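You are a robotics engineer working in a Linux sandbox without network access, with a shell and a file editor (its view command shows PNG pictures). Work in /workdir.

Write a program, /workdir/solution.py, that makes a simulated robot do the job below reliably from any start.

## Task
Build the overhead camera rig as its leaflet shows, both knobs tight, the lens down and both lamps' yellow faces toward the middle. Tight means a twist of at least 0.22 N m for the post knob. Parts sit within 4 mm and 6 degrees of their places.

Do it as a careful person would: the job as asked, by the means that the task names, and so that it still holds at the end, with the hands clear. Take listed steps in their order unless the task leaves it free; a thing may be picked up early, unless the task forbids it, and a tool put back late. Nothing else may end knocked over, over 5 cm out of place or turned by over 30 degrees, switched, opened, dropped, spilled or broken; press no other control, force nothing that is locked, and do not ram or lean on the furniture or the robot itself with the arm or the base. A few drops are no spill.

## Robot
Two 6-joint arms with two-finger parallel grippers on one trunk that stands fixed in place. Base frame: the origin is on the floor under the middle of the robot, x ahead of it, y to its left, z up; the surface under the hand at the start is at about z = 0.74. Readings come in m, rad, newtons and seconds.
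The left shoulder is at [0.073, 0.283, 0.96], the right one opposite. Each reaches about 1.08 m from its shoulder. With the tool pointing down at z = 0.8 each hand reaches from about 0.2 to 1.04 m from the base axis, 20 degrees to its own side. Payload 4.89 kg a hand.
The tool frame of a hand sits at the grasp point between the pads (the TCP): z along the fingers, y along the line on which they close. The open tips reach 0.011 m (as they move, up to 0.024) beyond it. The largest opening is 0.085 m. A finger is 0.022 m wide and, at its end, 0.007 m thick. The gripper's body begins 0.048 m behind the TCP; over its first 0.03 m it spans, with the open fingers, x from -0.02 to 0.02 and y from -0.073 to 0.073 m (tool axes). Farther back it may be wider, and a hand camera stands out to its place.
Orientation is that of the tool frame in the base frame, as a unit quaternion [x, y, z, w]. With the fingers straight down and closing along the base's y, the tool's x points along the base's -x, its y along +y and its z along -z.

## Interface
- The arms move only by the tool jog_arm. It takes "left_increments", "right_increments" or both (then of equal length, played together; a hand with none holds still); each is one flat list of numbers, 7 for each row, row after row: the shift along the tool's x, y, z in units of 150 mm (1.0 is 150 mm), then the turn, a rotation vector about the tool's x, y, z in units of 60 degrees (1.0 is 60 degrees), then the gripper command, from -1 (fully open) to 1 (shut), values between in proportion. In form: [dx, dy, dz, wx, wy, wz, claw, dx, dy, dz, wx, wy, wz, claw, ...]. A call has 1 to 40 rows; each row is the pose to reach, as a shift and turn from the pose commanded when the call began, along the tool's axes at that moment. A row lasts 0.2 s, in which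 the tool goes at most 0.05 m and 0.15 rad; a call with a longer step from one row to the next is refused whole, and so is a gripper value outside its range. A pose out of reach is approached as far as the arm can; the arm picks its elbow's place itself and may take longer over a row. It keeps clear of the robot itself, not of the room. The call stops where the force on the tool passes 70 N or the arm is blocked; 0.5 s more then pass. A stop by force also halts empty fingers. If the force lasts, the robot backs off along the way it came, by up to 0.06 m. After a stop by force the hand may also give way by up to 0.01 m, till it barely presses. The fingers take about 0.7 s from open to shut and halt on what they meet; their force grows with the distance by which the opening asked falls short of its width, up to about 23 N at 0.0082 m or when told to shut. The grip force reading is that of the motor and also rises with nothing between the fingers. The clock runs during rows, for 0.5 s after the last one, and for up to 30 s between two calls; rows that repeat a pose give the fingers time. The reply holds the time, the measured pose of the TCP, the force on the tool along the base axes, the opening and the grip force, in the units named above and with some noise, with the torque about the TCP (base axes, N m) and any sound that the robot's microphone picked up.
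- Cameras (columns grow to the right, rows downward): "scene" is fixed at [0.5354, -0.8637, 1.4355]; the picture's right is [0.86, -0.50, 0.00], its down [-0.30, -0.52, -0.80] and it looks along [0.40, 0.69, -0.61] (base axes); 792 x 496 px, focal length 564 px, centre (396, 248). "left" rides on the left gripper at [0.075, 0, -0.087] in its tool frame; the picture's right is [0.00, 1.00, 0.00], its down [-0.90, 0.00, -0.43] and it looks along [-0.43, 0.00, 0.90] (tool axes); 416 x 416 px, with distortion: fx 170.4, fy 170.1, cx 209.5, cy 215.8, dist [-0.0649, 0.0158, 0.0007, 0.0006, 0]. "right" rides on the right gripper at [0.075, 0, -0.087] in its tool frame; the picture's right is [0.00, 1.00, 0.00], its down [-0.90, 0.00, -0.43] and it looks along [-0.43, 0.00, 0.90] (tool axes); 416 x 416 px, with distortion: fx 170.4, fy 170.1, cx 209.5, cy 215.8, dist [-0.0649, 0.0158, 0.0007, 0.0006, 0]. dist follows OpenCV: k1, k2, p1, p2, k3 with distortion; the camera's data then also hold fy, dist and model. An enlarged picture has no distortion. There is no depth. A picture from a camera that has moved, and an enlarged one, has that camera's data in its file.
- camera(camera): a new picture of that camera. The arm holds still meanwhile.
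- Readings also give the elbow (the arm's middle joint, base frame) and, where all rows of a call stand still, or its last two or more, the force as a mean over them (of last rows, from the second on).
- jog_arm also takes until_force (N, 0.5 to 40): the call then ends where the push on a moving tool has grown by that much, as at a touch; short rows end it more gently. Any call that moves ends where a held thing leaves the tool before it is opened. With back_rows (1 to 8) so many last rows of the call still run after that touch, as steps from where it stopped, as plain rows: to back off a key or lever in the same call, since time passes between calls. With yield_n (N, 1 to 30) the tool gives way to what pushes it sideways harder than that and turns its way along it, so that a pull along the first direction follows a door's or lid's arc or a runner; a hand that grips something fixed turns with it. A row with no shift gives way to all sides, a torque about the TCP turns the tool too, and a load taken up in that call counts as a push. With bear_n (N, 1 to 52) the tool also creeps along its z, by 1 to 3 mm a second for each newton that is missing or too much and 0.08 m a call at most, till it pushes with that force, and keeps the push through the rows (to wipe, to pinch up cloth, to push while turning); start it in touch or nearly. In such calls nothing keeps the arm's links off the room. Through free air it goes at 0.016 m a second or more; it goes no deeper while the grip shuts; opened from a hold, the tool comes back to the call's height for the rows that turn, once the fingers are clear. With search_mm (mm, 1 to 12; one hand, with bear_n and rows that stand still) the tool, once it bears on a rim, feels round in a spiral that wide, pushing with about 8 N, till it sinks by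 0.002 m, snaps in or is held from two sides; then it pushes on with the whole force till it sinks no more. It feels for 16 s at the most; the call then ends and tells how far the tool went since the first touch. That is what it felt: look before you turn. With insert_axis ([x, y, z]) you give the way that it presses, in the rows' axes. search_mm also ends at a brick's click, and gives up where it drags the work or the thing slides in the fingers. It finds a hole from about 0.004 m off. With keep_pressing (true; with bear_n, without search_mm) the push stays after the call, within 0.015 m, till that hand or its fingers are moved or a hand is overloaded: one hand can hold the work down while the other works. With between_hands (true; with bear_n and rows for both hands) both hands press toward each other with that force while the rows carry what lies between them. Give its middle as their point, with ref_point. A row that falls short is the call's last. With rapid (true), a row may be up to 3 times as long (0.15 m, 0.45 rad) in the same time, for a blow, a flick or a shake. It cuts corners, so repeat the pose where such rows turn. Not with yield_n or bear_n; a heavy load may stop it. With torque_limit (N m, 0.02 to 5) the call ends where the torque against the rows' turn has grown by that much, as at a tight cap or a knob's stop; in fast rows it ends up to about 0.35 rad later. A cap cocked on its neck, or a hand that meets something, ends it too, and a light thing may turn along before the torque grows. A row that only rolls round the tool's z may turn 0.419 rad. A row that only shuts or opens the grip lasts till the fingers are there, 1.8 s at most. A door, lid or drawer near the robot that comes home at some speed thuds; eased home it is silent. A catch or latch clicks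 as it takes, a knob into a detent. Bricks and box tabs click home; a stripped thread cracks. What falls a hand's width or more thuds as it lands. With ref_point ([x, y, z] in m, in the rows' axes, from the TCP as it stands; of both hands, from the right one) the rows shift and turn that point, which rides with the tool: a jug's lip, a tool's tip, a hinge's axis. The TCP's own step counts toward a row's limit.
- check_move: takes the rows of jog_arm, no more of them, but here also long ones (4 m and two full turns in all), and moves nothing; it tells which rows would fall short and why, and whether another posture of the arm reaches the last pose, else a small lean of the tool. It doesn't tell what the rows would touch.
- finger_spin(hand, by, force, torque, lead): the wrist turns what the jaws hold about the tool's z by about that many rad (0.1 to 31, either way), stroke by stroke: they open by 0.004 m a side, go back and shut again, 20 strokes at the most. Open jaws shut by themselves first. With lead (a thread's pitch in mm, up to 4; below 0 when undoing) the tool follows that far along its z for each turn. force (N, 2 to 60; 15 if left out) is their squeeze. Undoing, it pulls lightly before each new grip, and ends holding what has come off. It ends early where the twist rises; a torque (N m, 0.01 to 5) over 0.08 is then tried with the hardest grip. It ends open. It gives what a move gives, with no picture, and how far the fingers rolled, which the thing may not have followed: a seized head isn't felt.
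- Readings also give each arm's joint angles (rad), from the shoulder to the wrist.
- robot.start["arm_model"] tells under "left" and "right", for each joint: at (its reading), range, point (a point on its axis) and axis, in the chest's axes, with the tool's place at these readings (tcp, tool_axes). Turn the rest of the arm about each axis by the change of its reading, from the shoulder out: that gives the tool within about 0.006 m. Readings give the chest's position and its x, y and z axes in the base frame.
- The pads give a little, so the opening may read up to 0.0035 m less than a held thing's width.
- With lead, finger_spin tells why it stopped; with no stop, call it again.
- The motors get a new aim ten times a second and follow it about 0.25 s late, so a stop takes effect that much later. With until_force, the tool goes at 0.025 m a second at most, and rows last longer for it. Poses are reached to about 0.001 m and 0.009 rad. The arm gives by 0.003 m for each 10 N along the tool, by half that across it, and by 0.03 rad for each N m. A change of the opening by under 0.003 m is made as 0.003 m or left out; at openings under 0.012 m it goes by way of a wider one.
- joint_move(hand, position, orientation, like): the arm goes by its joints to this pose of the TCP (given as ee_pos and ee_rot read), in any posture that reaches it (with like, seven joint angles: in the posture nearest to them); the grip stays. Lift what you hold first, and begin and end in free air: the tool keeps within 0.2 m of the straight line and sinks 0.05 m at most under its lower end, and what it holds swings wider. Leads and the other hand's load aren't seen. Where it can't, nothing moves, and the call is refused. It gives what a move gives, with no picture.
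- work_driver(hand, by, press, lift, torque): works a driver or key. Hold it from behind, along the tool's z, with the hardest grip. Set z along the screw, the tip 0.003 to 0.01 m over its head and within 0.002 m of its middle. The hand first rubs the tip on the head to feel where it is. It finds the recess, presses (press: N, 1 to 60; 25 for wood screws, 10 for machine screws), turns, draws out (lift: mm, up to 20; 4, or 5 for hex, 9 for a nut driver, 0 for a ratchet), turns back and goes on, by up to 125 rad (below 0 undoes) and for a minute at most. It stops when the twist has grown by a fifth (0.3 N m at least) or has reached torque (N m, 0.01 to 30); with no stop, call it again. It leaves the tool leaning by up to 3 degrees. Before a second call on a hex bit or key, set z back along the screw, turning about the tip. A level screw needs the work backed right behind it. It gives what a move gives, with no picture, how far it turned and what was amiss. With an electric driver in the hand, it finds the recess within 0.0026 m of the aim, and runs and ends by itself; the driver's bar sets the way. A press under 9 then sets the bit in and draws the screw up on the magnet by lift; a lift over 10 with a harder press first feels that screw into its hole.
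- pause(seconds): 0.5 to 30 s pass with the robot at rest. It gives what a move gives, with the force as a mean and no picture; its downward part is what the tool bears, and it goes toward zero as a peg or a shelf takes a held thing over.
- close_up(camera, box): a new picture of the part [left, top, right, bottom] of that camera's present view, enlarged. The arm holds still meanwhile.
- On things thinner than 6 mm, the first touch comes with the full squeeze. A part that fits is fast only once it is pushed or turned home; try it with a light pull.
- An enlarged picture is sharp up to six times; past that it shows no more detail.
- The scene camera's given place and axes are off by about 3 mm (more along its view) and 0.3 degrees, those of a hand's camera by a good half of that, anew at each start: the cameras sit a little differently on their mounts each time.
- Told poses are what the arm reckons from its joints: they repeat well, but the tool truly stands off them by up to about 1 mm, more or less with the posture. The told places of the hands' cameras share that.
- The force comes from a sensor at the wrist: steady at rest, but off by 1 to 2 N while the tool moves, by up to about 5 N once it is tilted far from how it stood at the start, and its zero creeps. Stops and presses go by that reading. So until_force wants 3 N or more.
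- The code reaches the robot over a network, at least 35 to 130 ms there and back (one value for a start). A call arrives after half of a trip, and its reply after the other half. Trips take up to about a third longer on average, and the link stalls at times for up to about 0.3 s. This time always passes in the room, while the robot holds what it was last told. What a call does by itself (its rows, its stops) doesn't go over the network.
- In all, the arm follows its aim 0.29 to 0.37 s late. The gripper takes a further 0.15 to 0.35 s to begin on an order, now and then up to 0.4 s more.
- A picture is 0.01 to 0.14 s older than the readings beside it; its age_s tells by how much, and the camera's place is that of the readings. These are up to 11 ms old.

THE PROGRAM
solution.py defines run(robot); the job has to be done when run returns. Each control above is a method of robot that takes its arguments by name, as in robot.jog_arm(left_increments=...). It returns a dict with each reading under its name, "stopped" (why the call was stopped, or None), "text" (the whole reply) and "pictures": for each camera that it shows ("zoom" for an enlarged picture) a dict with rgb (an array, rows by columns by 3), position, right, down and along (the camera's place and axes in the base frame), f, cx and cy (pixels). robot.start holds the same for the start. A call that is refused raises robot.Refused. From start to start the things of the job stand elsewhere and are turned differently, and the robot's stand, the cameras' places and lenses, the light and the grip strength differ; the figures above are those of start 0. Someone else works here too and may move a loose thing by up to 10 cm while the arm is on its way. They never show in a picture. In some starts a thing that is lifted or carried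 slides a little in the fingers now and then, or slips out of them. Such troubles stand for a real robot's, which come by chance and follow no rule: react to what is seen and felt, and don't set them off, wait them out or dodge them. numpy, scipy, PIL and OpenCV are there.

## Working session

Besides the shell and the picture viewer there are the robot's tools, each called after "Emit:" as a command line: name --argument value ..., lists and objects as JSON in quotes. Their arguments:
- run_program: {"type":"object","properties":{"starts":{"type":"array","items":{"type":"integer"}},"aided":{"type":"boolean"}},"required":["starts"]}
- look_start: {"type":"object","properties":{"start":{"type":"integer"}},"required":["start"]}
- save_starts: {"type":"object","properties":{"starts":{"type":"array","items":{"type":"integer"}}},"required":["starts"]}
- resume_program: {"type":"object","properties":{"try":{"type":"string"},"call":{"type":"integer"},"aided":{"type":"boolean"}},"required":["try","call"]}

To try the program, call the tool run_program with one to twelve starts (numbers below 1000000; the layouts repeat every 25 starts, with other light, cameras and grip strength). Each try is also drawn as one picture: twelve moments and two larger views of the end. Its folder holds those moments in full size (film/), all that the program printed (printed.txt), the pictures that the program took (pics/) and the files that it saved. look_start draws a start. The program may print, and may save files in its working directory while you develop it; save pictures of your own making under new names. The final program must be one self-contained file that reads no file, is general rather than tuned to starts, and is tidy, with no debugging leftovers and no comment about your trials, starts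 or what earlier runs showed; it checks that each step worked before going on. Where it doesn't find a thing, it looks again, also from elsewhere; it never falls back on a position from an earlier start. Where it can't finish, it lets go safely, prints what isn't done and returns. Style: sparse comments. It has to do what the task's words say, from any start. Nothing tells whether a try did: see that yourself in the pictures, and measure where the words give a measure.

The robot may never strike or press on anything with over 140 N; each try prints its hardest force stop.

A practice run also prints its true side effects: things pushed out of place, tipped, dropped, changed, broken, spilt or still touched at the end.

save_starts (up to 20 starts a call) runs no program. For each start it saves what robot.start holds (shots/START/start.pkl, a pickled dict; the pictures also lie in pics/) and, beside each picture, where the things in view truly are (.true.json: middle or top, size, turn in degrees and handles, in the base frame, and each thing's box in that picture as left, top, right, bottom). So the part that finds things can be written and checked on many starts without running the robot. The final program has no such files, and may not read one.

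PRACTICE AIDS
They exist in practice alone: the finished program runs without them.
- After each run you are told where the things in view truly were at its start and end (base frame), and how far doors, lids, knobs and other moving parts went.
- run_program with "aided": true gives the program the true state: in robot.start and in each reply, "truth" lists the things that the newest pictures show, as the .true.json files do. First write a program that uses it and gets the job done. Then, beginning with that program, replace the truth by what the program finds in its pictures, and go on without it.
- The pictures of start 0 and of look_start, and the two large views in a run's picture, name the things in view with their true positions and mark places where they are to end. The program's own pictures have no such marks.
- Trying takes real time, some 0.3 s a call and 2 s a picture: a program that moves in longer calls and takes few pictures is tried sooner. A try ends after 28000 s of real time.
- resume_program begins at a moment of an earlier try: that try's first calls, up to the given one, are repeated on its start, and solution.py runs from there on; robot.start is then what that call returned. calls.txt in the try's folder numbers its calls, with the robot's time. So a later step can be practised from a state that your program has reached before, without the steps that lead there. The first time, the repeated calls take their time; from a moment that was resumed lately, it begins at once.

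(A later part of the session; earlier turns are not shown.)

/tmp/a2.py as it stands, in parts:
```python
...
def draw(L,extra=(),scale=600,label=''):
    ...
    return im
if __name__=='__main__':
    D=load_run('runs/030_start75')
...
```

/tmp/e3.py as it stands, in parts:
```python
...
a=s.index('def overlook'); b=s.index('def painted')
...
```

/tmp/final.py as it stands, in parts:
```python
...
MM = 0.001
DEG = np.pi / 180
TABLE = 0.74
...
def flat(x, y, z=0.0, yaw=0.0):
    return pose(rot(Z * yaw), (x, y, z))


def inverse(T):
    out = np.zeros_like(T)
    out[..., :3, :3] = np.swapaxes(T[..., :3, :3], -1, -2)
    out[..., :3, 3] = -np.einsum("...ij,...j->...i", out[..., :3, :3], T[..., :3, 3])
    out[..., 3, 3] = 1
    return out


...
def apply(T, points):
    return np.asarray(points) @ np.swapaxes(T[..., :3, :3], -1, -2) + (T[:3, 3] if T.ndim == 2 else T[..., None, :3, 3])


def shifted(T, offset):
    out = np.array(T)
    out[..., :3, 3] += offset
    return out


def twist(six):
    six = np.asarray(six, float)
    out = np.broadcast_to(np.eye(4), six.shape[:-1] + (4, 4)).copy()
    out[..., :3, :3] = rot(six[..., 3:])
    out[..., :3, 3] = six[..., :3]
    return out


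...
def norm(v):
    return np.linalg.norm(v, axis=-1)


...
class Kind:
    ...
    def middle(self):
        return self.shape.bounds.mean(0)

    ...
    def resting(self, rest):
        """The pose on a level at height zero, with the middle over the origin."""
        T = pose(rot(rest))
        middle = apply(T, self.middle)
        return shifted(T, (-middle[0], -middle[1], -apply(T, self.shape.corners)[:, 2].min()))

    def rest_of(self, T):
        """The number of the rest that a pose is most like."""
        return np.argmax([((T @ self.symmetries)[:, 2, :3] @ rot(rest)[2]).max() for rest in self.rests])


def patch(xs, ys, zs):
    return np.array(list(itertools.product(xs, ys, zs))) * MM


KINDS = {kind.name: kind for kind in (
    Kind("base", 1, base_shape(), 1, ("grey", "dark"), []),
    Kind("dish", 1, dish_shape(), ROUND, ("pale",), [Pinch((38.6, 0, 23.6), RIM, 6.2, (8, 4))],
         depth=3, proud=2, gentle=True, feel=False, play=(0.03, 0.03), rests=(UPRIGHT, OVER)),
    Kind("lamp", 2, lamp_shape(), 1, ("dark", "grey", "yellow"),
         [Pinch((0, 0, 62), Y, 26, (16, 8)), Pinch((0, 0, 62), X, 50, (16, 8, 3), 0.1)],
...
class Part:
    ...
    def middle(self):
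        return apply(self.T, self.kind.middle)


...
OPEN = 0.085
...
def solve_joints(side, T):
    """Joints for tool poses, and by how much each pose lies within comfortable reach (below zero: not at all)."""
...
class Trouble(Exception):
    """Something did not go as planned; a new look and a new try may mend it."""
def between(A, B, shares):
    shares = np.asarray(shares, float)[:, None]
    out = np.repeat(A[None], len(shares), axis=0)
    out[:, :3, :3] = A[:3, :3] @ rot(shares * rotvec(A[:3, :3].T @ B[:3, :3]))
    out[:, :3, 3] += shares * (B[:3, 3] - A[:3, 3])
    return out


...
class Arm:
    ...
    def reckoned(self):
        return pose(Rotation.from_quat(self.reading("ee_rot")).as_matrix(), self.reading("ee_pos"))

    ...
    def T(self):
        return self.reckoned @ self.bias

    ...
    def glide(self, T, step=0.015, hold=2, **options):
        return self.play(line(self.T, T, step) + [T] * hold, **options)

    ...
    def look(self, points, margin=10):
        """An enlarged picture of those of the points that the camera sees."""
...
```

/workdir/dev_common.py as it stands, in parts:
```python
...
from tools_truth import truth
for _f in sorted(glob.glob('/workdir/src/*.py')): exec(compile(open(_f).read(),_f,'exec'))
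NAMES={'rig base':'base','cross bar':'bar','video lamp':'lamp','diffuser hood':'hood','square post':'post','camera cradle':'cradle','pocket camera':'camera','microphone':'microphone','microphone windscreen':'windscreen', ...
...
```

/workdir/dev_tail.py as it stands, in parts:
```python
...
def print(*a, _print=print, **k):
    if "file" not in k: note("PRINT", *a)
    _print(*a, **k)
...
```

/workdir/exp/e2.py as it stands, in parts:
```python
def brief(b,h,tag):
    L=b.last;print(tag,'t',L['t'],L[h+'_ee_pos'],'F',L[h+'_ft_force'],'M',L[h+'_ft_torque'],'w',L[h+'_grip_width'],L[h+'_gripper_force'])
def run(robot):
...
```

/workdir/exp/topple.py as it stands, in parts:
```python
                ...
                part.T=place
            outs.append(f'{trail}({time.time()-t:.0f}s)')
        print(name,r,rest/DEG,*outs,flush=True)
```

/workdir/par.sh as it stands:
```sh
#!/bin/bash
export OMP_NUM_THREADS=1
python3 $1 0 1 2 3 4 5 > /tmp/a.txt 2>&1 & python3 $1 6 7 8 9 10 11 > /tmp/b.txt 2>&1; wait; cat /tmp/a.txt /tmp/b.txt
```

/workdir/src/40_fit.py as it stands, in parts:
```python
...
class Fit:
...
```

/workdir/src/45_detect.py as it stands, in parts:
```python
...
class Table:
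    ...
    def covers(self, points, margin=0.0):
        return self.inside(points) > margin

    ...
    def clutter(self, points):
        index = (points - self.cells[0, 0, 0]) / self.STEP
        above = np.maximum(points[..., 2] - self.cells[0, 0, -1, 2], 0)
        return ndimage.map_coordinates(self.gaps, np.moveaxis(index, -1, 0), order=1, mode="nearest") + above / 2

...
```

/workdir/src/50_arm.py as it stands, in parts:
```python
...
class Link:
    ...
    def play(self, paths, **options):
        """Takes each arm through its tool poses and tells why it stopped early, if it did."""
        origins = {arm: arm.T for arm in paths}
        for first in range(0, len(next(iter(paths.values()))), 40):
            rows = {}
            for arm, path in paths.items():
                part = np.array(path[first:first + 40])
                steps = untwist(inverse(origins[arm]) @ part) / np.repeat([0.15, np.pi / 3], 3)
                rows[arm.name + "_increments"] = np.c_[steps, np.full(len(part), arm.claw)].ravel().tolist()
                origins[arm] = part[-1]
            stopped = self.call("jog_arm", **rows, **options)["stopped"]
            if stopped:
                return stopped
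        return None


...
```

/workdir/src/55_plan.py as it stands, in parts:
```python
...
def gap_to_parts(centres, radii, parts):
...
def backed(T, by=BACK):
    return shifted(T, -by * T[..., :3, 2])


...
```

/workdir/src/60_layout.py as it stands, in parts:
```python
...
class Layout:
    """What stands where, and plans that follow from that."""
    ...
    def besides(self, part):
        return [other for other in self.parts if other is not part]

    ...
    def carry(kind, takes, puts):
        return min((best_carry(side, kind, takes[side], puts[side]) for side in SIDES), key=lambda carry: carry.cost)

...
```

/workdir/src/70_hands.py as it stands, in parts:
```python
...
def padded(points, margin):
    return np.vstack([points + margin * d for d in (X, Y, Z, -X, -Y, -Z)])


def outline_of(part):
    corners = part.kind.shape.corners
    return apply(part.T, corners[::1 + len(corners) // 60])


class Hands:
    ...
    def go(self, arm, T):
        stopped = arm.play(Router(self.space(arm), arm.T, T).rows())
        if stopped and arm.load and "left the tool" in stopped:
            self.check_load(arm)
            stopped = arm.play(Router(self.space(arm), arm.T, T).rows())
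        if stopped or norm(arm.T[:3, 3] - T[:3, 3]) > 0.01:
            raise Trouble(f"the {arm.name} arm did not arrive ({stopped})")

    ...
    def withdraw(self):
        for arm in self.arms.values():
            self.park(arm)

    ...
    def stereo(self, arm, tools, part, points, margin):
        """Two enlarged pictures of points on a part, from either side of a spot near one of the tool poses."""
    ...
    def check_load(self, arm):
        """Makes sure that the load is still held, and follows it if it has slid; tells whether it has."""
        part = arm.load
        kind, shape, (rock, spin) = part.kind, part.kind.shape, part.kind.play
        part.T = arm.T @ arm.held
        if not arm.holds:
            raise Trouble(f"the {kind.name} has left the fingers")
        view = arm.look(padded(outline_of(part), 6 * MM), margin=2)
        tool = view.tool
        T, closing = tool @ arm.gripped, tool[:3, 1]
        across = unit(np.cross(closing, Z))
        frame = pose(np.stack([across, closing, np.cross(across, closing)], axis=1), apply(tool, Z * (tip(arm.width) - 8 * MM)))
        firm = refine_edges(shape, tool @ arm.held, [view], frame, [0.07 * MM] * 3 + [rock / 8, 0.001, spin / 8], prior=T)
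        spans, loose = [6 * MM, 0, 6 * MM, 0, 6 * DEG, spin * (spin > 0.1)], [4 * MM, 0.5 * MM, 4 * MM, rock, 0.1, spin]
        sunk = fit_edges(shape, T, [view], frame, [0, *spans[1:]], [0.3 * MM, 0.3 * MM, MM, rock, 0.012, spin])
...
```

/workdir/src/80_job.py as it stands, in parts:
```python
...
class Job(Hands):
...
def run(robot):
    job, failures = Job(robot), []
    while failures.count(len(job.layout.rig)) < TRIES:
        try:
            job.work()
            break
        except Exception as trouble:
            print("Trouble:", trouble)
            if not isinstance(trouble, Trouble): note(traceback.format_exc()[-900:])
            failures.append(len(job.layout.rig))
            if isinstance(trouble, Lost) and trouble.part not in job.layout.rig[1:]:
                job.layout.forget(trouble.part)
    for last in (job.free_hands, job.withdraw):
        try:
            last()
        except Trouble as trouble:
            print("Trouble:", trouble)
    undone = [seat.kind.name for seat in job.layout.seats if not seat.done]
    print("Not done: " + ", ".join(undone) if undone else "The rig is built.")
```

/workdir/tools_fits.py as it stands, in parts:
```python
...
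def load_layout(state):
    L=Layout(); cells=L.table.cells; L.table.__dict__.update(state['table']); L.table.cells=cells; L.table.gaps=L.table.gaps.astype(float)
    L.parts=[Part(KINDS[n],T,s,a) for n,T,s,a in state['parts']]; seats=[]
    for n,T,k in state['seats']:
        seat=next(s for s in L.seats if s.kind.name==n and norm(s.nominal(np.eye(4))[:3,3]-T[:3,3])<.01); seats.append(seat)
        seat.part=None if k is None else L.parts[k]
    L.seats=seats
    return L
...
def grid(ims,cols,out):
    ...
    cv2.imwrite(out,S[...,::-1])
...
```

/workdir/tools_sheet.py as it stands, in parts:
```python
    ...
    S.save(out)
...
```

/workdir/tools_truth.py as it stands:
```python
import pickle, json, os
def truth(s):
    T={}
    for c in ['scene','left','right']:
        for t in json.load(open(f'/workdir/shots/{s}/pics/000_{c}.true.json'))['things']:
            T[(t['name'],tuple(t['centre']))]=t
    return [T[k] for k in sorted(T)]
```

View /tmp/o.png

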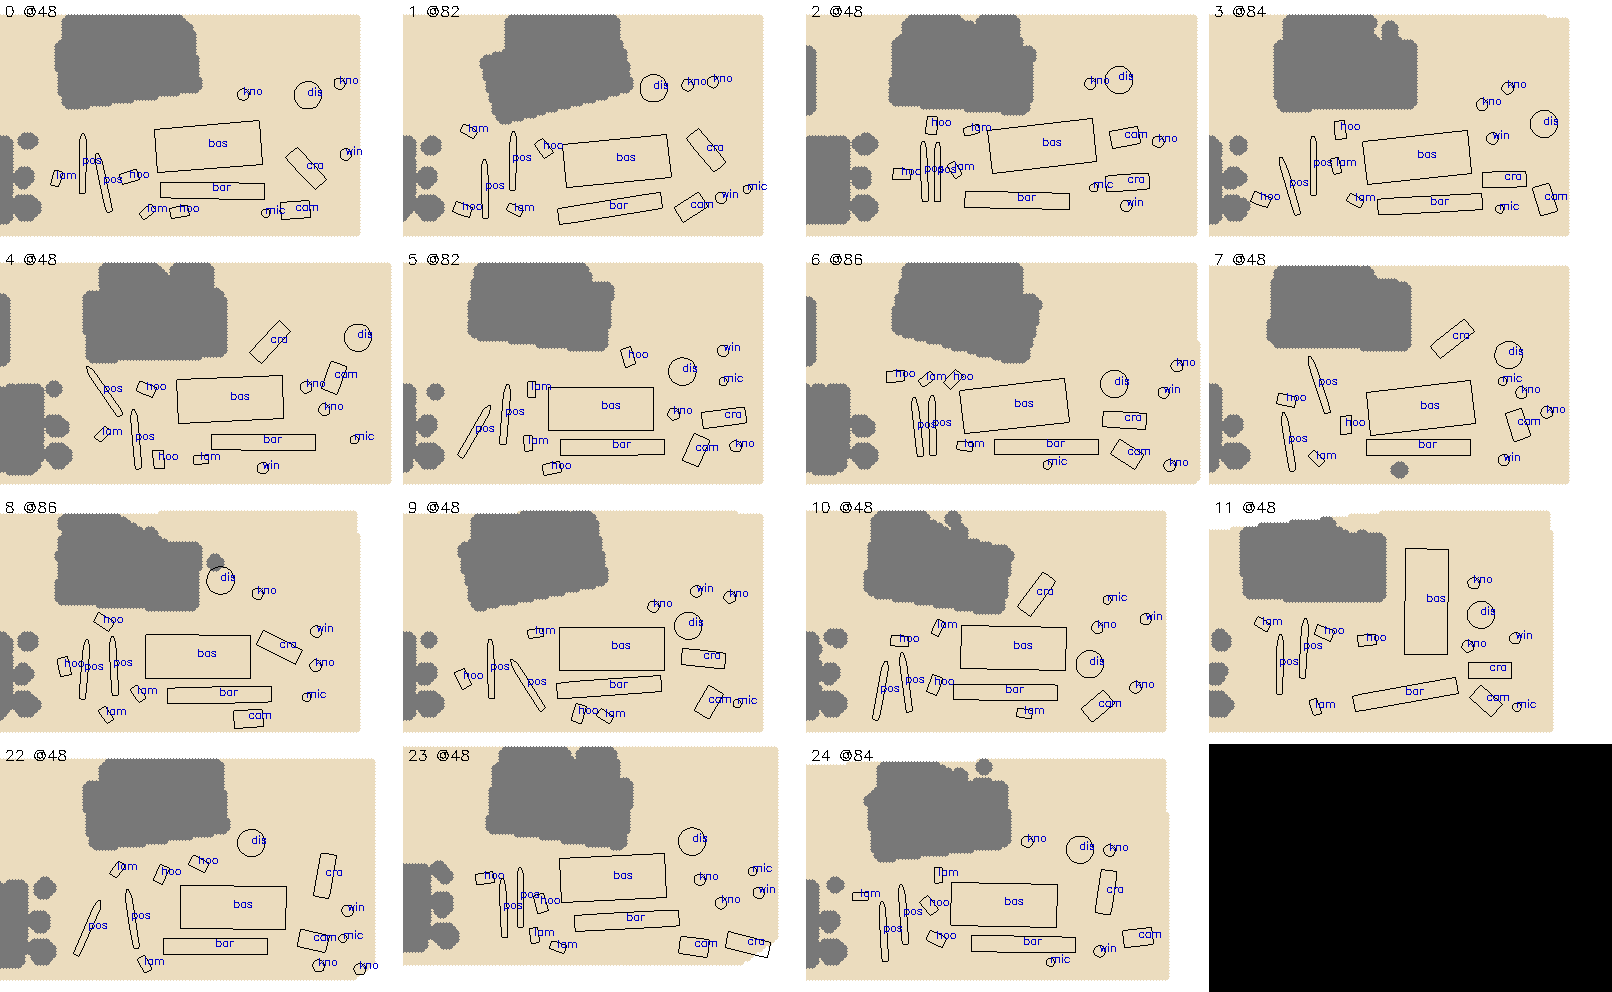

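```bash
cd /workdir && cat > /tmp/mk.py <<'E'
from tools_fits import *
out={}
for folder in [f'runs/026_start{s}' for s in range(25,35)]+[f'runs/027_start{s}' for s in (35,36,22,23,24)]:
    D=pickle.load(open(folder+'/fits.pkl','rb'))
    s=int(folder.split('start')[1])%25
    if s==7:
        D=pickle.load(open('runs/030_start57/fits.pkl','rb'))
    c=min(c for c,S in D['states'].items() if len(S['parts'])>=15)
    out[s]=D['states'][c]
pickle.dump(out,open('scenes/known.pkl','wb'))
E
python3 /tmp/mk.py; cp /tmp/a2.py tools_plan.py; sed -i '/^if __name__/,$d' tools_plan.py
cat > exp/virtual.py <<'E'
"""offline kinematic rehearsal of the whole job: virtual.py first last [drop chance] [v]   (seeds < 25: known layouts)"""
import sys,time,os; sys.path.insert(0,'/workdir'); os.environ['OMP_NUM_THREADS']=os.environ['OPENBLAS_NUM_THREADS']='1'
import dev_common as C
from tools_plan import *
import traceback
KNOWN=pickle.load(open('/workdir/scenes/known.pkl','rb'))
START=pickle.load(open('/workdir/shots/0/start.pkl','rb'))
def gap(part,others): b=part.kind.shape.balls; return gap_to_parts(apply(part.T,b[:,:3]),b[:,3],others)
def fits(L,part,others,room):
    P=apply(part.T,part.kind.shape.corners)
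    return gap(part,others)>room and L.table.covers(P,5*MM).all() and L.table.clutter(P).min()>room
def make(seed):
    rng=np.random.default_rng(seed)
    if seed<25: L=load_layout(KNOWN[seed]); return L.table,L.parts,rng
    while True:
        L=load_layout(KNOWN[rng.choice(list(KNOWN))]); dx=L.table.front-0.59; parts=[]; U=rng.uniform
        for name in 'base bar post post cradle camera dish lamp lamp hood hood knob knob microphone windscreen'.split():
            kind=KINDS[name]; along=rng.random()<0.08
            for _ in range(300):
                if name=='base': x,y,a=(U(.95,1.02),U(-.15,-.05),U(170,190)) if along else (U(.83,.9),U(-.16,-.03),U(-98,-82))
                elif name=='bar': x,y,a=U(.68,.76),U(-.26,-.03),U(-100,-80)+180*rng.integers(2)
                elif name=='post': x,y,a=U(.72,.92),U(.15,.38),U(-35,35)
                elif name in('lamp','hood'): x,y,a=U(.64,.98),U(-.1,.42),U(0,360)
                else: x,y,a=U(.63,1.08),U(-.57,-.1),U(0,360)
                p=Part(kind,flat(x+dx*U(.5,1),y,TABLE,a*DEG)@kind.resting(kind.rests[0]))
                if fits(L,p,parts,0.017): parts.append(p); break
            else: break
        if len(parts)==15: return L.table,parts,rng
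class Robot:
    class Refused(Exception): pass
    def __init__(self):
        self.start=dict(START); self.now={k:v for k,v in START.items()}; self.job=None; self.lowest=1; self.now['t']=0
    def jog_arm(self,**kw):
        now=self.now=dict(self.now,stopped=None)
        for arm in self.job.arms.values():
            rows=kw.get(arm.name+'_increments')
            if rows is None: continue
            rows=np.reshape(rows,(-1,7)); Ts=arm.reckoned@twist(rows[:,:6]*np.repeat([0.15,np.pi/3],3)); T=Ts[-1]
            q,spare=solve_joints(arm.side,Ts)
            if spare.min()<-0.011: self.job.flags.add(f'reach{spare.min()*1000:.0f}')
            now[arm.name+'_ee_pos']=T[:3,3]; now[arm.name+'_ee_rot']=Rotation.from_matrix(T[:3,:3]).as_quat()
            now[arm.name+'_grip_width']=max((1-rows[-1,6])/2*OPEN,self.job.between[arm.side])
            now['t']+=0.2*len(rows)+0.5
        return now
class Virtual(Job):
    def setup(self,seed,drops,verbose):
        self.layout.table,self.truth,self.rng=make(seed); self.flags=set(); self.between={1:0,-1:0}; self.drops=drops; self.trail=[]; self.verbose=verbose
        for arm in self.arms.values():
            arm.picture=lambda box:None
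    def survey(self):
        L=self.layout; self.withdraw()
        if len(L.rig)==1: L.seats[0].part=None
        for p in self.truth:
            if p not in L.parts:
                if hasattr(p,'fate'): p.T=p.fate; del p.fate
                elif p.kind.rests[p.kind.rest_of(p.T)] is not p.kind.rests[0] and p.kind.name in ('knob','cradle'):
                    k=p.kind.rest_of(p.T); k={('knob',2):1,('cradle',1):0}.get((p.kind.name,k),k) if len(p.kind.rests)>=(4 if p.kind.name=='knob' else 3) else k
                    p.T=flat(*p.middle[:2],TABLE,self.rng.uniform(0,7))@p.kind.resting(p.kind.rests[k])
                L.parts.append(p)
    def measure_loose(self,arm,part,tool):
        self.stereo(arm,[tool],part,outline_of(part),12*MM); return True
    def measure_fixed(self,arm,part,tools,site,radius):
        points=apply(part.T,part.kind.shape.corners); points=points[norm(points-site)<radius]
        self.stereo(arm,tools,part,points[::1+len(points)//40],8*MM); return Fit(part.T,1)
    def check_load(self,arm):
        part=arm.load; part.T=arm.T@arm.held
        if not arm.holds: raise Trouble(f'the {part.kind.name} has left the fingers')
        return False
    def bring(self,arm,T,height,support=None):
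        part=arm.load
        if self.rng.random()<self.drops and part.kind.name!='dish':
            self.trail.append('DROP')
            for k in range(500):
                rests=[r for r in part.kind.rests if round(norm(r)/DEG) not in (78,72)]
                rest=rests[self.rng.integers(len(rests))]
                part.fate=flat(*(part.middle[:2]+self.rng.normal(0,.05,2)),TABLE,self.rng.uniform(0,7))@part.kind.resting(rest)
                if fits(self.layout,Part(part.kind,part.fate),self.layout.besides(part),0.001): break
            self.trail[-1]+=str(part.kind.rest_of(part.fate))
            self.between[arm.side]=0; self.link.readings[arm.name+'_grip_width']=0
            self.check_load(arm)
        return Job.bring(self,arm,T,height,support)
    def close_in(self,arm,part,goal):
        self.go(arm,backed(goal)); arm.look(padded(outline_of(part),8*MM)); arm.glide(goal)
        pads=[apply(inverse(part.T)@goal,patch((-8,0,8),[w],(5,10,15,20))) for w in np.arange(0,43,0.2)]
        self.between[arm.side]=30.8*MM if part.kind.name=='base' else self.next_width
    def take(self,arm,part,carry):
        self.next_width=carry.width; return Job.take(self,arm,part,carry)
    def lower(self,arm,by,force): arm.glide(shifted(arm.T,-Z*5*MM))
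    def let_go(self,arm,opening): self.between[arm.side]=0; Job.let_go(self,arm,opening)
    def insert(self,arm,home): arm.glide(home@inverse(arm.held))
    def tighten(self,arm,home,proud): arm.load=None; return True
    def drag(self,goal,hands): Job.drag(self,goal,hands); self.between={1:0,-1:0}
C.fit_resting=lambda kind,T,*a,**k:[Part(kind,T,1)]
def rehearse(seed,drops=0.0,verbose=False):
    robot=Robot(); t=time.time(); printed=[]
    def factory(r):
        job=robot.job=Virtual(r); job.setup(seed,drops,verbose); return job
    def note(*a):
        if verbose and not str(a[0]).startswith('  '): print(*a)
        if a[0] in('BLOCKER','FETCH','STAGE','CLEAR','PASS'): robot.job.trail.append(a[0][0]+':'+a[1][:3])
        if a[0]=='MOUNT' and a[2]>2: robot.job.trail.append(f'M:{a[1][:3]}{a[2]}')
        if 'Traceback' in str(a[0]) or 'File "' in str(a[0]): print(*a)
    def say(*a):
        if verbose: print(*a)
        printed.append(' '.join(map(str,a))); robot.job.trail.append('['+printed[-1].replace('Trouble: ','').replace('the ','')[:44]+']')
    C.note,C.print,C.traceback=note,say,traceback; real=C.Job; C.Job=factory
    try: C.run(robot)
    finally: C.Job=real
    ok=printed[-1].startswith('The rig')
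    trail=[k+(f'x{n}' if n>1 else '') for k,n in ((k,len(list(g))) for k,g in itertools.groupby(robot.job.trail[:-1]))]
    print(seed,'ok' if ok else 'FAIL',f'{time.time()-t:.0f}s',' '.join(t for t in trail if 'has left' not in t)[:330],*robot.job.flags,flush=True)
    return robot.job
if __name__=='__main__':
    seeds=list(KNOWN) if sys.argv[1]=='known' else [int(s) for s in sys.argv[1].split(',')] if ',' in sys.argv[1] else range(*map(int,sys.argv[1].split(':')))
    for seed in seeds:
        job=rehearse(seed,float(sys.argv[2]) if len(sys.argv)>2 else 0,len(sys.argv)>3)
        if len(sys.argv)>3:
            L=Layout(); L.table,L.parts,_=make(seed); grid([draw(L,scale=450),draw(job.layout,scale=450)],2,'/tmp/o.png')
E
sed -i 's/^    for seed in seeds:/    for seed in seeds:/' exp/virtual.py; (python3 exp/virtual.py 0:6 > /tmp/v1.txt 2>&1 & python3 exp/virtual.py 6:12 > /tmp/v2.txt 2>&1; wait); cat /tmp/v1.txt /tmp/v2.txt
```

```text
/workdir/src/80_job.py:233: RuntimeWarning: invalid value encountered in arccos
  note("MOUNT", kind.name, round(carry.cost, 2), carry.side, "lean", [round(np.arccos(-T[2, 2]) / DEG) for T in (carry.take, carry.put)], "t", self.link.readings["t"])
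Traceback (most recent call last):
  File "/workdir/src/80_job.py", line 269, in run
    job.work()
    ~~~~~~~~^^
  File "/workdir/src/80_job.py", line 262, in work
    self.assemble()
    ~~~~~~~~~~~~~^^
  File "/workdir/src/80_job.py", line 233, in assemble
    note("MOUNT", kind.name, round(carry.cost, 2), carry.side, "lean", [round(np.arccos(-T[2, 2]) / DEG) for T in (carry.take, carry.put)], "t", self.link.readings["t"])
                                                                        ~~~~~^^^^^^^^^^^^^^^^^^^^^^^^^^^
ValueError: cannot convert float NaN to integer

Traceback (most recent call last):
  File "/workdir/src/80_job.py", line 269, in run
    job.work()
    ~~~~~~~~^^
  File "/workdir/src/80_job.py", line 262, in work
    self.assemble()
    ~~~~~~~~~~~~~^^
  File "/workdir/src/80_job.py", line 233, in assemble
    note("MOUNT", kind.name, round(carry.cost, 2), carry.side, "lean", [round(np.arccos(-T[2, 2]) / DEG) for T in (carry.take, carry.put)], "t", self.link.readings["t"])
                                                                        ~~~~~^^^^^^^^^^^^^^^^^^^^^^^^^^^
ValueError: cannot convert float NaN to integer

Traceback (most recent call last):
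  File "/workdir/src/80_job.py", line 269, in run
    job.work()
    ~~~~~~~~^^
  File "/workdir/src/80_job.py", line 262, in work
    self.assemble()
    ~~~~~~~~~~~~~^^
  File "/workdir/src/80_job.py", line 233, in assemble
    note("MOUNT", kind.name, round(carry.cost, 2), carry.side, "lean", [round(np.arccos(-T[2, 2]) / DEG) for T in (carry.take, carry.put)], "t", self.link.readings["t"])
                                                                        ~~~~~^^^^^^^^^^^^^^^^^^^^^^^^^^^
ValueError: cannot convert float NaN to integer

Traceback (most recent call last):
  File "/workdir/src/80_job.py", line 269, in run
    job.work()
    ~~~~~~~~^^
  File "/workdir/src/80_job.py", line 262, in work
    self.assemble()
    ~~~~~~~~~~~~~^^
  File "/workdir/src/80_job.py", line 233, in assemble
    note("MOUNT", kind.name, round(carry.cost, 2), carry.side, "lean", [round(np.arccos(-T[2, 2]) / DEG) for T in (carry.take, carry.put)], "t", self.link.readings["t"])
                                                                        ~~~~~^^^^^^^^^^^^^^^^^^^^^^^^^^^
ValueError: cannot convert float NaN to integer

Traceback (most recent call last):
  File "/workdir/src/80_job.py", line 269, in run
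    job.work()
    ~~~~~~~~^^
  File "/workdir/src/80_job.py", line 262, in work
    self.assemble()
    ~~~~~~~~~~~~~^^
  File "/workdir/src/80_job.py", line 233, in assemble
    note("MOUNT", kind.name, round(carry.cost, 2), carry.side, "lean", [round(np.arccos(-T[2, 2]) / DEG) for T in (carry.take, carry.put)], "t", self.link.readings["t"])
                                                                        ~~~~~^^^^^^^^^^^^^^^^^^^^^^^^^^^
ValueError: cannot convert float NaN to integer

Traceback (most recent call last):
  File "/workdir/src/80_job.py", line 269, in run
    job.work()
    ~~~~~~~~^^
  File "/workdir/src/80_job.py", line 262, in work
    self.assemble()
    ~~~~~~~~~~~~~^^
  File "/workdir/src/80_job.py", line 233, in assemble
    note("MOUNT", kind.name, round(carry.cost, 2), carry.side, "lean", [round(np.arccos(-T[2, 2]) / DEG) for T in (carry.take, carry.put)], "t", self.link.readings["t"])
                                                                        ~~~~~^^^^^^^^^^^^^^^^^^^^^^^^^^^
ValueError: cannot convert float NaN to integer

0 FAIL 28s B:bar C:hoo B:bar F:knox2 S:kno [cannot convert float NaN to integer]x6
1 ok 26s F:knox2 S:kno
Traceback (most recent call last):
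  File "/workdir/src/80_job.py", line 269, in run
    job.work()
    ~~~~~~~~^^
  File "/workdir/src/80_job.py", line 262, in work
    self.assemble()
    ~~~~~~~~~~~~~^^
  File "/workdir/src/80_job.py", line 233, in assemble
    note("MOUNT", kind.name, round(carry.cost, 2), carry.side, "lean", [round(np.arccos(-T[2, 2]) / DEG) for T in (carry.take, carry.put)], "t", self.link.readings["t"])
                                                                        ~~~~~^^^^^^^^^^^^^^^^^^^^^^^^^^^
ValueError: cannot convert float NaN to integer

Traceback (most recent call last):
  File "/workdir/src/80_job.py", line 269, in run
    job.work()
    ~~~~~~~~^^
  File "/workdir/src/80_job.py", line 262, in work
    self.assemble()
    ~~~~~~~~~~~~~^^
  File "/workdir/src/80_job.py", line 233, in assemble
    note("MOUNT", kind.name, round(carry.cost, 2), carry.side, "lean", [round(np.arccos(-T[2, 2]) / DEG) for T in (carry.take, carry.put)], "t", self.link.readings["t"])
                                                                        ~~~~~^^^^^^^^^^^^^^^^^^^^^^^^^^^
ValueError: cannot convert float NaN to integer

Traceback (most recent call last):
  File "/workdir/src/80_job.py", line 269, in run
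    job.work()
    ~~~~~~~~^^
  File "/workdir/src/80_job.py", line 262, in work
    self.assemble()
    ~~~~~~~~~~~~~^^
  File "/workdir/src/80_job.py", line 233, in assemble
    note("MOUNT", kind.name, round(carry.cost, 2), carry.side, "lean", [round(np.arccos(-T[2, 2]) / DEG) for T in (carry.take, carry.put)], "t", self.link.readings["t"])
                                                                        ~~~~~^^^^^^^^^^^^^^^^^^^^^^^^^^^
ValueError: cannot convert float NaN to integer

Traceback (most recent call last):
  File "/workdir/src/80_job.py", line 269, in run
    job.work()
    ~~~~~~~~^^
  File "/workdir/src/80_job.py", line 262, in work
    self.assemble()
    ~~~~~~~~~~~~~^^
  File "/workdir/src/80_job.py", line 233, in assemble
    note("MOUNT", kind.name, round(carry.cost, 2), carry.side, "lean", [round(np.arccos(-T[2, 2]) / DEG) for T in (carry.take, carry.put)], "t", self.link.readings["t"])
                                                                        ~~~~~^^^^^^^^^^^^^^^^^^^^^^^^^^^
ValueError: cannot convert float NaN to integer

Traceback (most recent call last):
  File "/workdir/src/80_job.py", line 269, in run
    job.work()
    ~~~~~~~~^^
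  File "/workdir/src/80_job.py", line 262, in work
    self.assemble()
    ~~~~~~~~~~~~~^^
  File "/workdir/src/80_job.py", line 233, in assemble
    note("MOUNT", kind.name, round(carry.cost, 2), carry.side, "lean", [round(np.arccos(-T[2, 2]) / DEG) for T in (carry.take, carry.put)], "t", self.link.readings["t"])
                                                                        ~~~~~^^^^^^^^^^^^^^^^^^^^^^^^^^^
ValueError: cannot convert float NaN to integer

Traceback (most recent call last):
  File "/workdir/src/80_job.py", line 269, in run
    job.work()
    ~~~~~~~~^^
  File "/workdir/src/80_job.py", line 262, in work
    self.assemble()
    ~~~~~~~~~~~~~^^
  File "/workdir/src/80_job.py", line 233, in assemble
    note("MOUNT", kind.name, round(carry.cost, 2), carry.side, "lean", [round(np.arccos(-T[2, 2]) / DEG) for T in (carry.take, carry.put)], "t", self.link.readings["t"])
                                                                        ~~~~~^^^^^^^^^^^^^^^^^^^^^^^^^^^
ValueError: cannot convert float NaN to integer

2 FAIL 26s B:bar F:kno S:pos S:kno [cannot convert float NaN to integer]x6
Traceback (most recent call last):
  File "/workdir/src/80_job.py", line 269, in run
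    job.work()
    ~~~~~~~~^^
  File "/workdir/src/80_job.py", line 262, in work
    self.assemble()
    ~~~~~~~~~~~~~^^
  File "/workdir/src/80_job.py", line 233, in assemble
    note("MOUNT", kind.name, round(carry.cost, 2), carry.side, "lean", [round(np.arccos(-T[2, 2]) / DEG) for T in (carry.take, carry.put)], "t", self.link.readings["t"])
                                                                        ~~~~~^^^^^^^^^^^^^^^^^^^^^^^^^^^
ValueError: cannot convert float NaN to integer

Traceback (most recent call last):
  File "/workdir/src/80_job.py", line 269, in run
    job.work()
    ~~~~~~~~^^
  File "/workdir/src/80_job.py", line 262, in work
    self.assemble()
    ~~~~~~~~~~~~~^^
  File "/workdir/src/80_job.py", line 233, in assemble
    note("MOUNT", kind.name, round(carry.cost, 2), carry.side, "lean", [round(np.arccos(-T[2, 2]) / DEG) for T in (carry.take, carry.put)], "t", self.link.readings["t"])
                                                                        ~~~~~^^^^^^^^^^^^^^^^^^^^^^^^^^^
ValueError: cannot convert float NaN to integer

Traceback (most recent call last):
  File "/workdir/src/80_job.py", line 269, in run
    job.work()
    ~~~~~~~~^^
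  File "/workdir/src/80_job.py", line 262, in work
    self.assemble()
    ~~~~~~~~~~~~~^^
  File "/workdir/src/80_job.py", line 233, in assemble
    note("MOUNT", kind.name, round(carry.cost, 2), carry.side, "lean", [round(np.arccos(-T[2, 2]) / DEG) for T in (carry.take, carry.put)], "t", self.link.readings["t"])
                                                                        ~~~~~^^^^^^^^^^^^^^^^^^^^^^^^^^^
ValueError: cannot convert float NaN to integer

Traceback (most recent call last):
  File "/workdir/src/80_job.py", line 269, in run
    job.work()
    ~~~~~~~~^^
  File "/workdir/src/80_job.py", line 262, in work
    self.assemble()
    ~~~~~~~~~~~~~^^
  File "/workdir/src/80_job.py", line 233, in assemble
    note("MOUNT", kind.name, round(carry.cost, 2), carry.side, "lean", [round(np.arccos(-T[2, 2]) / DEG) for T in (carry.take, carry.put)], "t", self.link.readings["t"])
                                                                        ~~~~~^^^^^^^^^^^^^^^^^^^^^^^^^^^
ValueError: cannot convert float NaN to integer

Traceback (most recent call last):
  File "/workdir/src/80_job.py", line 269, in run
    job.work()
    ~~~~~~~~^^
  File "/workdir/src/80_job.py", line 262, in work
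    self.assemble()
    ~~~~~~~~~~~~~^^
  File "/workdir/src/80_job.py", line 233, in assemble
    note("MOUNT", kind.name, round(carry.cost, 2), carry.side, "lean", [round(np.arccos(-T[2, 2]) / DEG) for T in (carry.take, carry.put)], "t", self.link.readings["t"])
                                                                        ~~~~~^^^^^^^^^^^^^^^^^^^^^^^^^^^
ValueError: cannot convert float NaN to integer

Traceback (most recent call last):
  File "/workdir/src/80_job.py", line 269, in run
    job.work()
    ~~~~~~~~^^
  File "/workdir/src/80_job.py", line 262, in work
    self.assemble()
    ~~~~~~~~~~~~~^^
  File "/workdir/src/80_job.py", line 233, in assemble
    note("MOUNT", kind.name, round(carry.cost, 2), carry.side, "lean", [round(np.arccos(-T[2, 2]) / DEG) for T in (carry.take, carry.put)], "t", self.link.readings["t"])
                                                                        ~~~~~^^^^^^^^^^^^^^^^^^^^^^^^^^^
ValueError: cannot convert float NaN to integer

3 FAIL 21s F:knox2 S:kno [cannot convert float NaN to integer]x6
Traceback (most recent call last):
  File "/workdir/src/80_job.py", line 269, in run
    job.work()
    ~~~~~~~~^^
  File "/workdir/src/80_job.py", line 262, in work
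    self.assemble()
    ~~~~~~~~~~~~~^^
  File "/workdir/src/80_job.py", line 233, in assemble
    note("MOUNT", kind.name, round(carry.cost, 2), carry.side, "lean", [round(np.arccos(-T[2, 2]) / DEG) for T in (carry.take, carry.put)], "t", self.link.readings["t"])
                                                                        ~~~~~^^^^^^^^^^^^^^^^^^^^^^^^^^^
ValueError: cannot convert float NaN to integer

Traceback (most recent call last):
  File "/workdir/src/80_job.py", line 269, in run
    job.work()
    ~~~~~~~~^^
  File "/workdir/src/80_job.py", line 262, in work
    self.assemble()
    ~~~~~~~~~~~~~^^
  File "/workdir/src/80_job.py", line 233, in assemble
    note("MOUNT", kind.name, round(carry.cost, 2), carry.side, "lean", [round(np.arccos(-T[2, 2]) / DEG) for T in (carry.take, carry.put)], "t", self.link.readings["t"])
                                                                        ~~~~~^^^^^^^^^^^^^^^^^^^^^^^^^^^
ValueError: cannot convert float NaN to integer

Traceback (most recent call last):
  File "/workdir/src/80_job.py", line 269, in run
    job.work()
    ~~~~~~~~^^
  File "/workdir/src/80_job.py", line 262, in work
    self.assemble()
    ~~~~~~~~~~~~~^^
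  File "/workdir/src/80_job.py", line 233, in assemble
    note("MOUNT", kind.name, round(carry.cost, 2), carry.side, "lean", [round(np.arccos(-T[2, 2]) / DEG) for T in (carry.take, carry.put)], "t", self.link.readings["t"])
                                                                        ~~~~~^^^^^^^^^^^^^^^^^^^^^^^^^^^
ValueError: cannot convert float NaN to integer

Traceback (most recent call last):
  File "/workdir/src/80_job.py", line 269, in run
    job.work()
    ~~~~~~~~^^
  File "/workdir/src/80_job.py", line 262, in work
    self.assemble()
    ~~~~~~~~~~~~~^^
  File "/workdir/src/80_job.py", line 233, in assemble
    note("MOUNT", kind.name, round(carry.cost, 2), carry.side, "lean", [round(np.arccos(-T[2, 2]) / DEG) for T in (carry.take, carry.put)], "t", self.link.readings["t"])
                                                                        ~~~~~^^^^^^^^^^^^^^^^^^^^^^^^^^^
ValueError: cannot convert float NaN to integer

Traceback (most recent call last):
  File "/workdir/src/80_job.py", line 269, in run
    job.work()
    ~~~~~~~~^^
  File "/workdir/src/80_job.py", line 262, in work
    self.assemble()
    ~~~~~~~~~~~~~^^
  File "/workdir/src/80_job.py", line 233, in assemble
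    note("MOUNT", kind.name, round(carry.cost, 2), carry.side, "lean", [round(np.arccos(-T[2, 2]) / DEG) for T in (carry.take, carry.put)], "t", self.link.readings["t"])
                                                                        ~~~~~^^^^^^^^^^^^^^^^^^^^^^^^^^^
ValueError: cannot convert float NaN to integer

Traceback (most recent call last):
  File "/workdir/src/80_job.py", line 269, in run
    job.work()
    ~~~~~~~~^^
  File "/workdir/src/80_job.py", line 262, in work
    self.assemble()
    ~~~~~~~~~~~~~^^
  File "/workdir/src/80_job.py", line 233, in assemble
    note("MOUNT", kind.name, round(carry.cost, 2), carry.side, "lean", [round(np.arccos(-T[2, 2]) / DEG) for T in (carry.take, carry.put)], "t", self.link.readings["t"])
                                                                        ~~~~~^^^^^^^^^^^^^^^^^^^^^^^^^^^
ValueError: cannot convert float NaN to integer

4 FAIL 24s B:bar F:cra S:kno [cannot convert float NaN to integer]x6
Traceback (most recent call last):
  File "/workdir/src/80_job.py", line 269, in run
    job.work()
    ~~~~~~~~^^
  File "/workdir/src/80_job.py", line 262, in work
    self.assemble()
    ~~~~~~~~~~~~~^^
  File "/workdir/src/80_job.py", line 233, in assemble
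    note("MOUNT", kind.name, round(carry.cost, 2), carry.side, "lean", [round(np.arccos(-T[2, 2]) / DEG) for T in (carry.take, carry.put)], "t", self.link.readings["t"])
                                                                        ~~~~~^^^^^^^^^^^^^^^^^^^^^^^^^^^
ValueError: cannot convert float NaN to integer

Traceback (most recent call last):
  File "/workdir/src/80_job.py", line 269, in run
    job.work()
    ~~~~~~~~^^
  File "/workdir/src/80_job.py", line 262, in work
    self.assemble()
    ~~~~~~~~~~~~~^^
  File "/workdir/src/80_job.py", line 233, in assemble
    note("MOUNT", kind.name, round(carry.cost, 2), carry.side, "lean", [round(np.arccos(-T[2, 2]) / DEG) for T in (carry.take, carry.put)], "t", self.link.readings["t"])
                                                                        ~~~~~^^^^^^^^^^^^^^^^^^^^^^^^^^^
ValueError: cannot convert float NaN to integer

Traceback (most recent call last):
  File "/workdir/src/80_job.py", line 269, in run
    job.work()
    ~~~~~~~~^^
  File "/workdir/src/80_job.py", line 262, in work
    self.assemble()
    ~~~~~~~~~~~~~^^
  File "/workdir/src/80_job.py", line 233, in assemble
    note("MOUNT", kind.name, round(carry.cost, 2), carry.side, "lean", [round(np.arccos(-T[2, 2]) / DEG) for T in (carry.take, carry.put)], "t", self.link.readings["t"])
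                                                                        ~~~~~^^^^^^^^^^^^^^^^^^^^^^^^^^^
ValueError: cannot convert float NaN to integer

Traceback (most recent call last):
  File "/workdir/src/80_job.py", line 269, in run
    job.work()
    ~~~~~~~~^^
  File "/workdir/src/80_job.py", line 262, in work
    self.assemble()
    ~~~~~~~~~~~~~^^
  File "/workdir/src/80_job.py", line 233, in assemble
    note("MOUNT", kind.name, round(carry.cost, 2), carry.side, "lean", [round(np.arccos(-T[2, 2]) / DEG) for T in (carry.take, carry.put)], "t", self.link.readings["t"])
                                                                        ~~~~~^^^^^^^^^^^^^^^^^^^^^^^^^^^
ValueError: cannot convert float NaN to integer

Traceback (most recent call last):
  File "/workdir/src/80_job.py", line 269, in run
    job.work()
    ~~~~~~~~^^
  File "/workdir/src/80_job.py", line 262, in work
    self.assemble()
    ~~~~~~~~~~~~~^^
  File "/workdir/src/80_job.py", line 233, in assemble
    note("MOUNT", kind.name, round(carry.cost, 2), carry.side, "lean", [round(np.arccos(-T[2, 2]) / DEG) for T in (carry.take, carry.put)], "t", self.link.readings["t"])
                                                                        ~~~~~^^^^^^^^^^^^^^^^^^^^^^^^^^^
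ValueError: cannot convert float NaN to integer

Traceback (most recent call last):
  File "/workdir/src/80_job.py", line 269, in run
    job.work()
    ~~~~~~~~^^
  File "/workdir/src/80_job.py", line 262, in work
    self.assemble()
    ~~~~~~~~~~~~~^^
  File "/workdir/src/80_job.py", line 233, in assemble
    note("MOUNT", kind.name, round(carry.cost, 2), carry.side, "lean", [round(np.arccos(-T[2, 2]) / DEG) for T in (carry.take, carry.put)], "t", self.link.readings["t"])
                                                                        ~~~~~^^^^^^^^^^^^^^^^^^^^^^^^^^^
ValueError: cannot convert float NaN to integer

5 FAIL 23s S:kno [cannot convert float NaN to integer]x6
/workdir/src/80_job.py:233: RuntimeWarning: invalid value encountered in arccos
  note("MOUNT", kind.name, round(carry.cost, 2), carry.side, "lean", [round(np.arccos(-T[2, 2]) / DEG) for T in (carry.take, carry.put)], "t", self.link.readings["t"])
Traceback (most recent call last):
  File "/workdir/src/80_job.py", line 269, in run
    job.work()
    ~~~~~~~~^^
  File "/workdir/src/80_job.py", line 262, in work
    self.assemble()
    ~~~~~~~~~~~~~^^
  File "/workdir/src/80_job.py", line 233, in assemble
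    note("MOUNT", kind.name, round(carry.cost, 2), carry.side, "lean", [round(np.arccos(-T[2, 2]) / DEG) for T in (carry.take, carry.put)], "t", self.link.readings["t"])
                                                                        ~~~~~^^^^^^^^^^^^^^^^^^^^^^^^^^^
ValueError: cannot convert float NaN to integer

Traceback (most recent call last):
  File "/workdir/src/80_job.py", line 269, in run
    job.work()
    ~~~~~~~~^^
  File "/workdir/src/80_job.py", line 262, in work
    self.assemble()
    ~~~~~~~~~~~~~^^
  File "/workdir/src/80_job.py", line 233, in assemble
    note("MOUNT", kind.name, round(carry.cost, 2), carry.side, "lean", [round(np.arccos(-T[2, 2]) / DEG) for T in (carry.take, carry.put)], "t", self.link.readings["t"])
                                                                        ~~~~~^^^^^^^^^^^^^^^^^^^^^^^^^^^
ValueError: cannot convert float NaN to integer

Traceback (most recent call last):
  File "/workdir/src/80_job.py", line 269, in run
    job.work()
    ~~~~~~~~^^
  File "/workdir/src/80_job.py", line 262, in work
    self.assemble()
    ~~~~~~~~~~~~~^^
  File "/workdir/src/80_job.py", line 233, in assemble
    note("MOUNT", kind.name, round(carry.cost, 2), carry.side, "lean", [round(np.arccos(-T[2, 2]) / DEG) for T in (carry.take, carry.put)], "t", self.link.readings["t"])
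                                                                        ~~~~~^^^^^^^^^^^^^^^^^^^^^^^^^^^
ValueError: cannot convert float NaN to integer

Traceback (most recent call last):
  File "/workdir/src/80_job.py", line 269, in run
    job.work()
    ~~~~~~~~^^
  File "/workdir/src/80_job.py", line 262, in work
    self.assemble()
    ~~~~~~~~~~~~~^^
  File "/workdir/src/80_job.py", line 233, in assemble
    note("MOUNT", kind.name, round(carry.cost, 2), carry.side, "lean", [round(np.arccos(-T[2, 2]) / DEG) for T in (carry.take, carry.put)], "t", self.link.readings["t"])
                                                                        ~~~~~^^^^^^^^^^^^^^^^^^^^^^^^^^^
ValueError: cannot convert float NaN to integer

Traceback (most recent call last):
  File "/workdir/src/80_job.py", line 269, in run
    job.work()
    ~~~~~~~~^^
  File "/workdir/src/80_job.py", line 262, in work
    self.assemble()
    ~~~~~~~~~~~~~^^
  File "/workdir/src/80_job.py", line 233, in assemble
    note("MOUNT", kind.name, round(carry.cost, 2), carry.side, "lean", [round(np.arccos(-T[2, 2]) / DEG) for T in (carry.take, carry.put)], "t", self.link.readings["t"])
                                                                        ~~~~~^^^^^^^^^^^^^^^^^^^^^^^^^^^
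ValueError: cannot convert float NaN to integer

Traceback (most recent call last):
  File "/workdir/src/80_job.py", line 269, in run
    job.work()
    ~~~~~~~~^^
  File "/workdir/src/80_job.py", line 262, in work
    self.assemble()
    ~~~~~~~~~~~~~^^
  File "/workdir/src/80_job.py", line 233, in assemble
    note("MOUNT", kind.name, round(carry.cost, 2), carry.side, "lean", [round(np.arccos(-T[2, 2]) / DEG) for T in (carry.take, carry.put)], "t", self.link.readings["t"])
                                                                        ~~~~~^^^^^^^^^^^^^^^^^^^^^^^^^^^
ValueError: cannot convert float NaN to integer

6 FAIL 25s F:kno S:kno [cannot convert float NaN to integer]x6
7 ok 27s F:cra F:pos S:kno
Traceback (most recent call last):
  File "/workdir/src/80_job.py", line 269, in run
    job.work()
    ~~~~~~~~^^
  File "/workdir/src/80_job.py", line 262, in work
    self.assemble()
    ~~~~~~~~~~~~~^^
  File "/workdir/src/80_job.py", line 233, in assemble
    note("MOUNT", kind.name, round(carry.cost, 2), carry.side, "lean", [round(np.arccos(-T[2, 2]) / DEG) for T in (carry.take, carry.put)], "t", self.link.readings["t"])
                                                                        ~~~~~^^^^^^^^^^^^^^^^^^^^^^^^^^^
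ValueError: cannot convert float NaN to integer

Traceback (most recent call last):
  File "/workdir/src/80_job.py", line 269, in run
    job.work()
    ~~~~~~~~^^
  File "/workdir/src/80_job.py", line 262, in work
    self.assemble()
    ~~~~~~~~~~~~~^^
  File "/workdir/src/80_job.py", line 233, in assemble
    note("MOUNT", kind.name, round(carry.cost, 2), carry.side, "lean", [round(np.arccos(-T[2, 2]) / DEG) for T in (carry.take, carry.put)], "t", self.link.readings["t"])
                                                                        ~~~~~^^^^^^^^^^^^^^^^^^^^^^^^^^^
ValueError: cannot convert float NaN to integer

Traceback (most recent call last):
  File "/workdir/src/80_job.py", line 269, in run
    job.work()
    ~~~~~~~~^^
  File "/workdir/src/80_job.py", line 262, in work
    self.assemble()
    ~~~~~~~~~~~~~^^
  File "/workdir/src/80_job.py", line 233, in assemble
    note("MOUNT", kind.name, round(carry.cost, 2), carry.side, "lean", [round(np.arccos(-T[2, 2]) / DEG) for T in (carry.take, carry.put)], "t", self.link.readings["t"])
                                                                        ~~~~~^^^^^^^^^^^^^^^^^^^^^^^^^^^
ValueError: cannot convert float NaN to integer

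Traceback (most recent call last):
  File "/workdir/src/80_job.py", line 269, in run
    job.work()
    ~~~~~~~~^^
  File "/workdir/src/80_job.py", line 262, in work
    self.assemble()
    ~~~~~~~~~~~~~^^
  File "/workdir/src/80_job.py", line 233, in assemble
    note("MOUNT", kind.name, round(carry.cost, 2), carry.side, "lean", [round(np.arccos(-T[2, 2]) / DEG) for T in (carry.take, carry.put)], "t", self.link.readings["t"])
                                                                        ~~~~~^^^^^^^^^^^^^^^^^^^^^^^^^^^
ValueError: cannot convert float NaN to integer

Traceback (most recent call last):
  File "/workdir/src/80_job.py", line 269, in run
    job.work()
    ~~~~~~~~^^
  File "/workdir/src/80_job.py", line 262, in work
    self.assemble()
    ~~~~~~~~~~~~~^^
  File "/workdir/src/80_job.py", line 233, in assemble
    note("MOUNT", kind.name, round(carry.cost, 2), carry.side, "lean", [round(np.arccos(-T[2, 2]) / DEG) for T in (carry.take, carry.put)], "t", self.link.readings["t"])
                                                                        ~~~~~^^^^^^^^^^^^^^^^^^^^^^^^^^^
ValueError: cannot convert float NaN to integer

Traceback (most recent call last):
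  File "/workdir/src/80_job.py", line 269, in run
    job.work()
    ~~~~~~~~^^
  File "/workdir/src/80_job.py", line 262, in work
    self.assemble()
    ~~~~~~~~~~~~~^^
  File "/workdir/src/80_job.py", line 233, in assemble
    note("MOUNT", kind.name, round(carry.cost, 2), carry.side, "lean", [round(np.arccos(-T[2, 2]) / DEG) for T in (carry.take, carry.put)], "t", self.link.readings["t"])
                                                                        ~~~~~^^^^^^^^^^^^^^^^^^^^^^^^^^^
ValueError: cannot convert float NaN to integer

8 FAIL 21s F:kno S:kno [cannot convert float NaN to integer]x6
9 ok 33s B:bar F:knox2
10 ok 31s B:bar F:cra S:kno
Traceback (most recent call last):
  File "/workdir/src/80_job.py", line 269, in run
    job.work()
    ~~~~~~~~^^
  File "/workdir/src/80_job.py", line 262, in work
    self.assemble()
    ~~~~~~~~~~~~~^^
  File "/workdir/src/80_job.py", line 233, in assemble
    note("MOUNT", kind.name, round(carry.cost, 2), carry.side, "lean", [round(np.arccos(-T[2, 2]) / DEG) for T in (carry.take, carry.put)], "t", self.link.readings["t"])
                                                                        ~~~~~^^^^^^^^^^^^^^^^^^^^^^^^^^^
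ValueError: cannot convert float NaN to integer

Traceback (most recent call last):
  File "/workdir/src/80_job.py", line 269, in run
    job.work()
    ~~~~~~~~^^
  File "/workdir/src/80_job.py", line 262, in work
    self.assemble()
    ~~~~~~~~~~~~~^^
  File "/workdir/src/80_job.py", line 233, in assemble
    note("MOUNT", kind.name, round(carry.cost, 2), carry.side, "lean", [round(np.arccos(-T[2, 2]) / DEG) for T in (carry.take, carry.put)], "t", self.link.readings["t"])
                                                                        ~~~~~^^^^^^^^^^^^^^^^^^^^^^^^^^^
ValueError: cannot convert float NaN to integer

Traceback (most recent call last):
  File "/workdir/src/80_job.py", line 269, in run
    job.work()
    ~~~~~~~~^^
  File "/workdir/src/80_job.py", line 262, in work
    self.assemble()
    ~~~~~~~~~~~~~^^
  File "/workdir/src/80_job.py", line 233, in assemble
    note("MOUNT", kind.name, round(carry.cost, 2), carry.side, "lean", [round(np.arccos(-T[2, 2]) / DEG) for T in (carry.take, carry.put)], "t", self.link.readings["t"])
                                                                        ~~~~~^^^^^^^^^^^^^^^^^^^^^^^^^^^
ValueError: cannot convert float NaN to integer

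Traceback (most recent call last):
  File "/workdir/src/80_job.py", line 269, in run
    job.work()
    ~~~~~~~~^^
  File "/workdir/src/80_job.py", line 262, in work
    self.assemble()
    ~~~~~~~~~~~~~^^
  File "/workdir/src/80_job.py", line 233, in assemble
    note("MOUNT", kind.name, round(carry.cost, 2), carry.side, "lean", [round(np.arccos(-T[2, 2]) / DEG) for T in (carry.take, carry.put)], "t", self.link.readings["t"])
                                                                        ~~~~~^^^^^^^^^^^^^^^^^^^^^^^^^^^
ValueError: cannot convert float NaN to integer

Traceback (most recent call last):
  File "/workdir/src/80_job.py", line 269, in run
    job.work()
    ~~~~~~~~^^
  File "/workdir/src/80_job.py", line 262, in work
    self.assemble()
    ~~~~~~~~~~~~~^^
  File "/workdir/src/80_job.py", line 233, in assemble
    note("MOUNT", kind.name, round(carry.cost, 2), carry.side, "lean", [round(np.arccos(-T[2, 2]) / DEG) for T in (carry.take, carry.put)], "t", self.link.readings["t"])
                                                                        ~~~~~^^^^^^^^^^^^^^^^^^^^^^^^^^^
ValueError: cannot convert float NaN to integer

Traceback (most recent call last):
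  File "/workdir/src/80_job.py", line 269, in run
    job.work()
    ~~~~~~~~^^
  File "/workdir/src/80_job.py", line 262, in work
    self.assemble()
    ~~~~~~~~~~~~~^^
  File "/workdir/src/80_job.py", line 233, in assemble
    note("MOUNT", kind.name, round(carry.cost, 2), carry.side, "lean", [round(np.arccos(-T[2, 2]) / DEG) for T in (carry.take, carry.put)], "t", self.link.readings["t"])
                                                                        ~~~~~^^^^^^^^^^^^^^^^^^^^^^^^^^^
ValueError: cannot convert float NaN to integer

11 FAIL 34s B:bar F:kno [cannot convert float NaN to integer]x6
```

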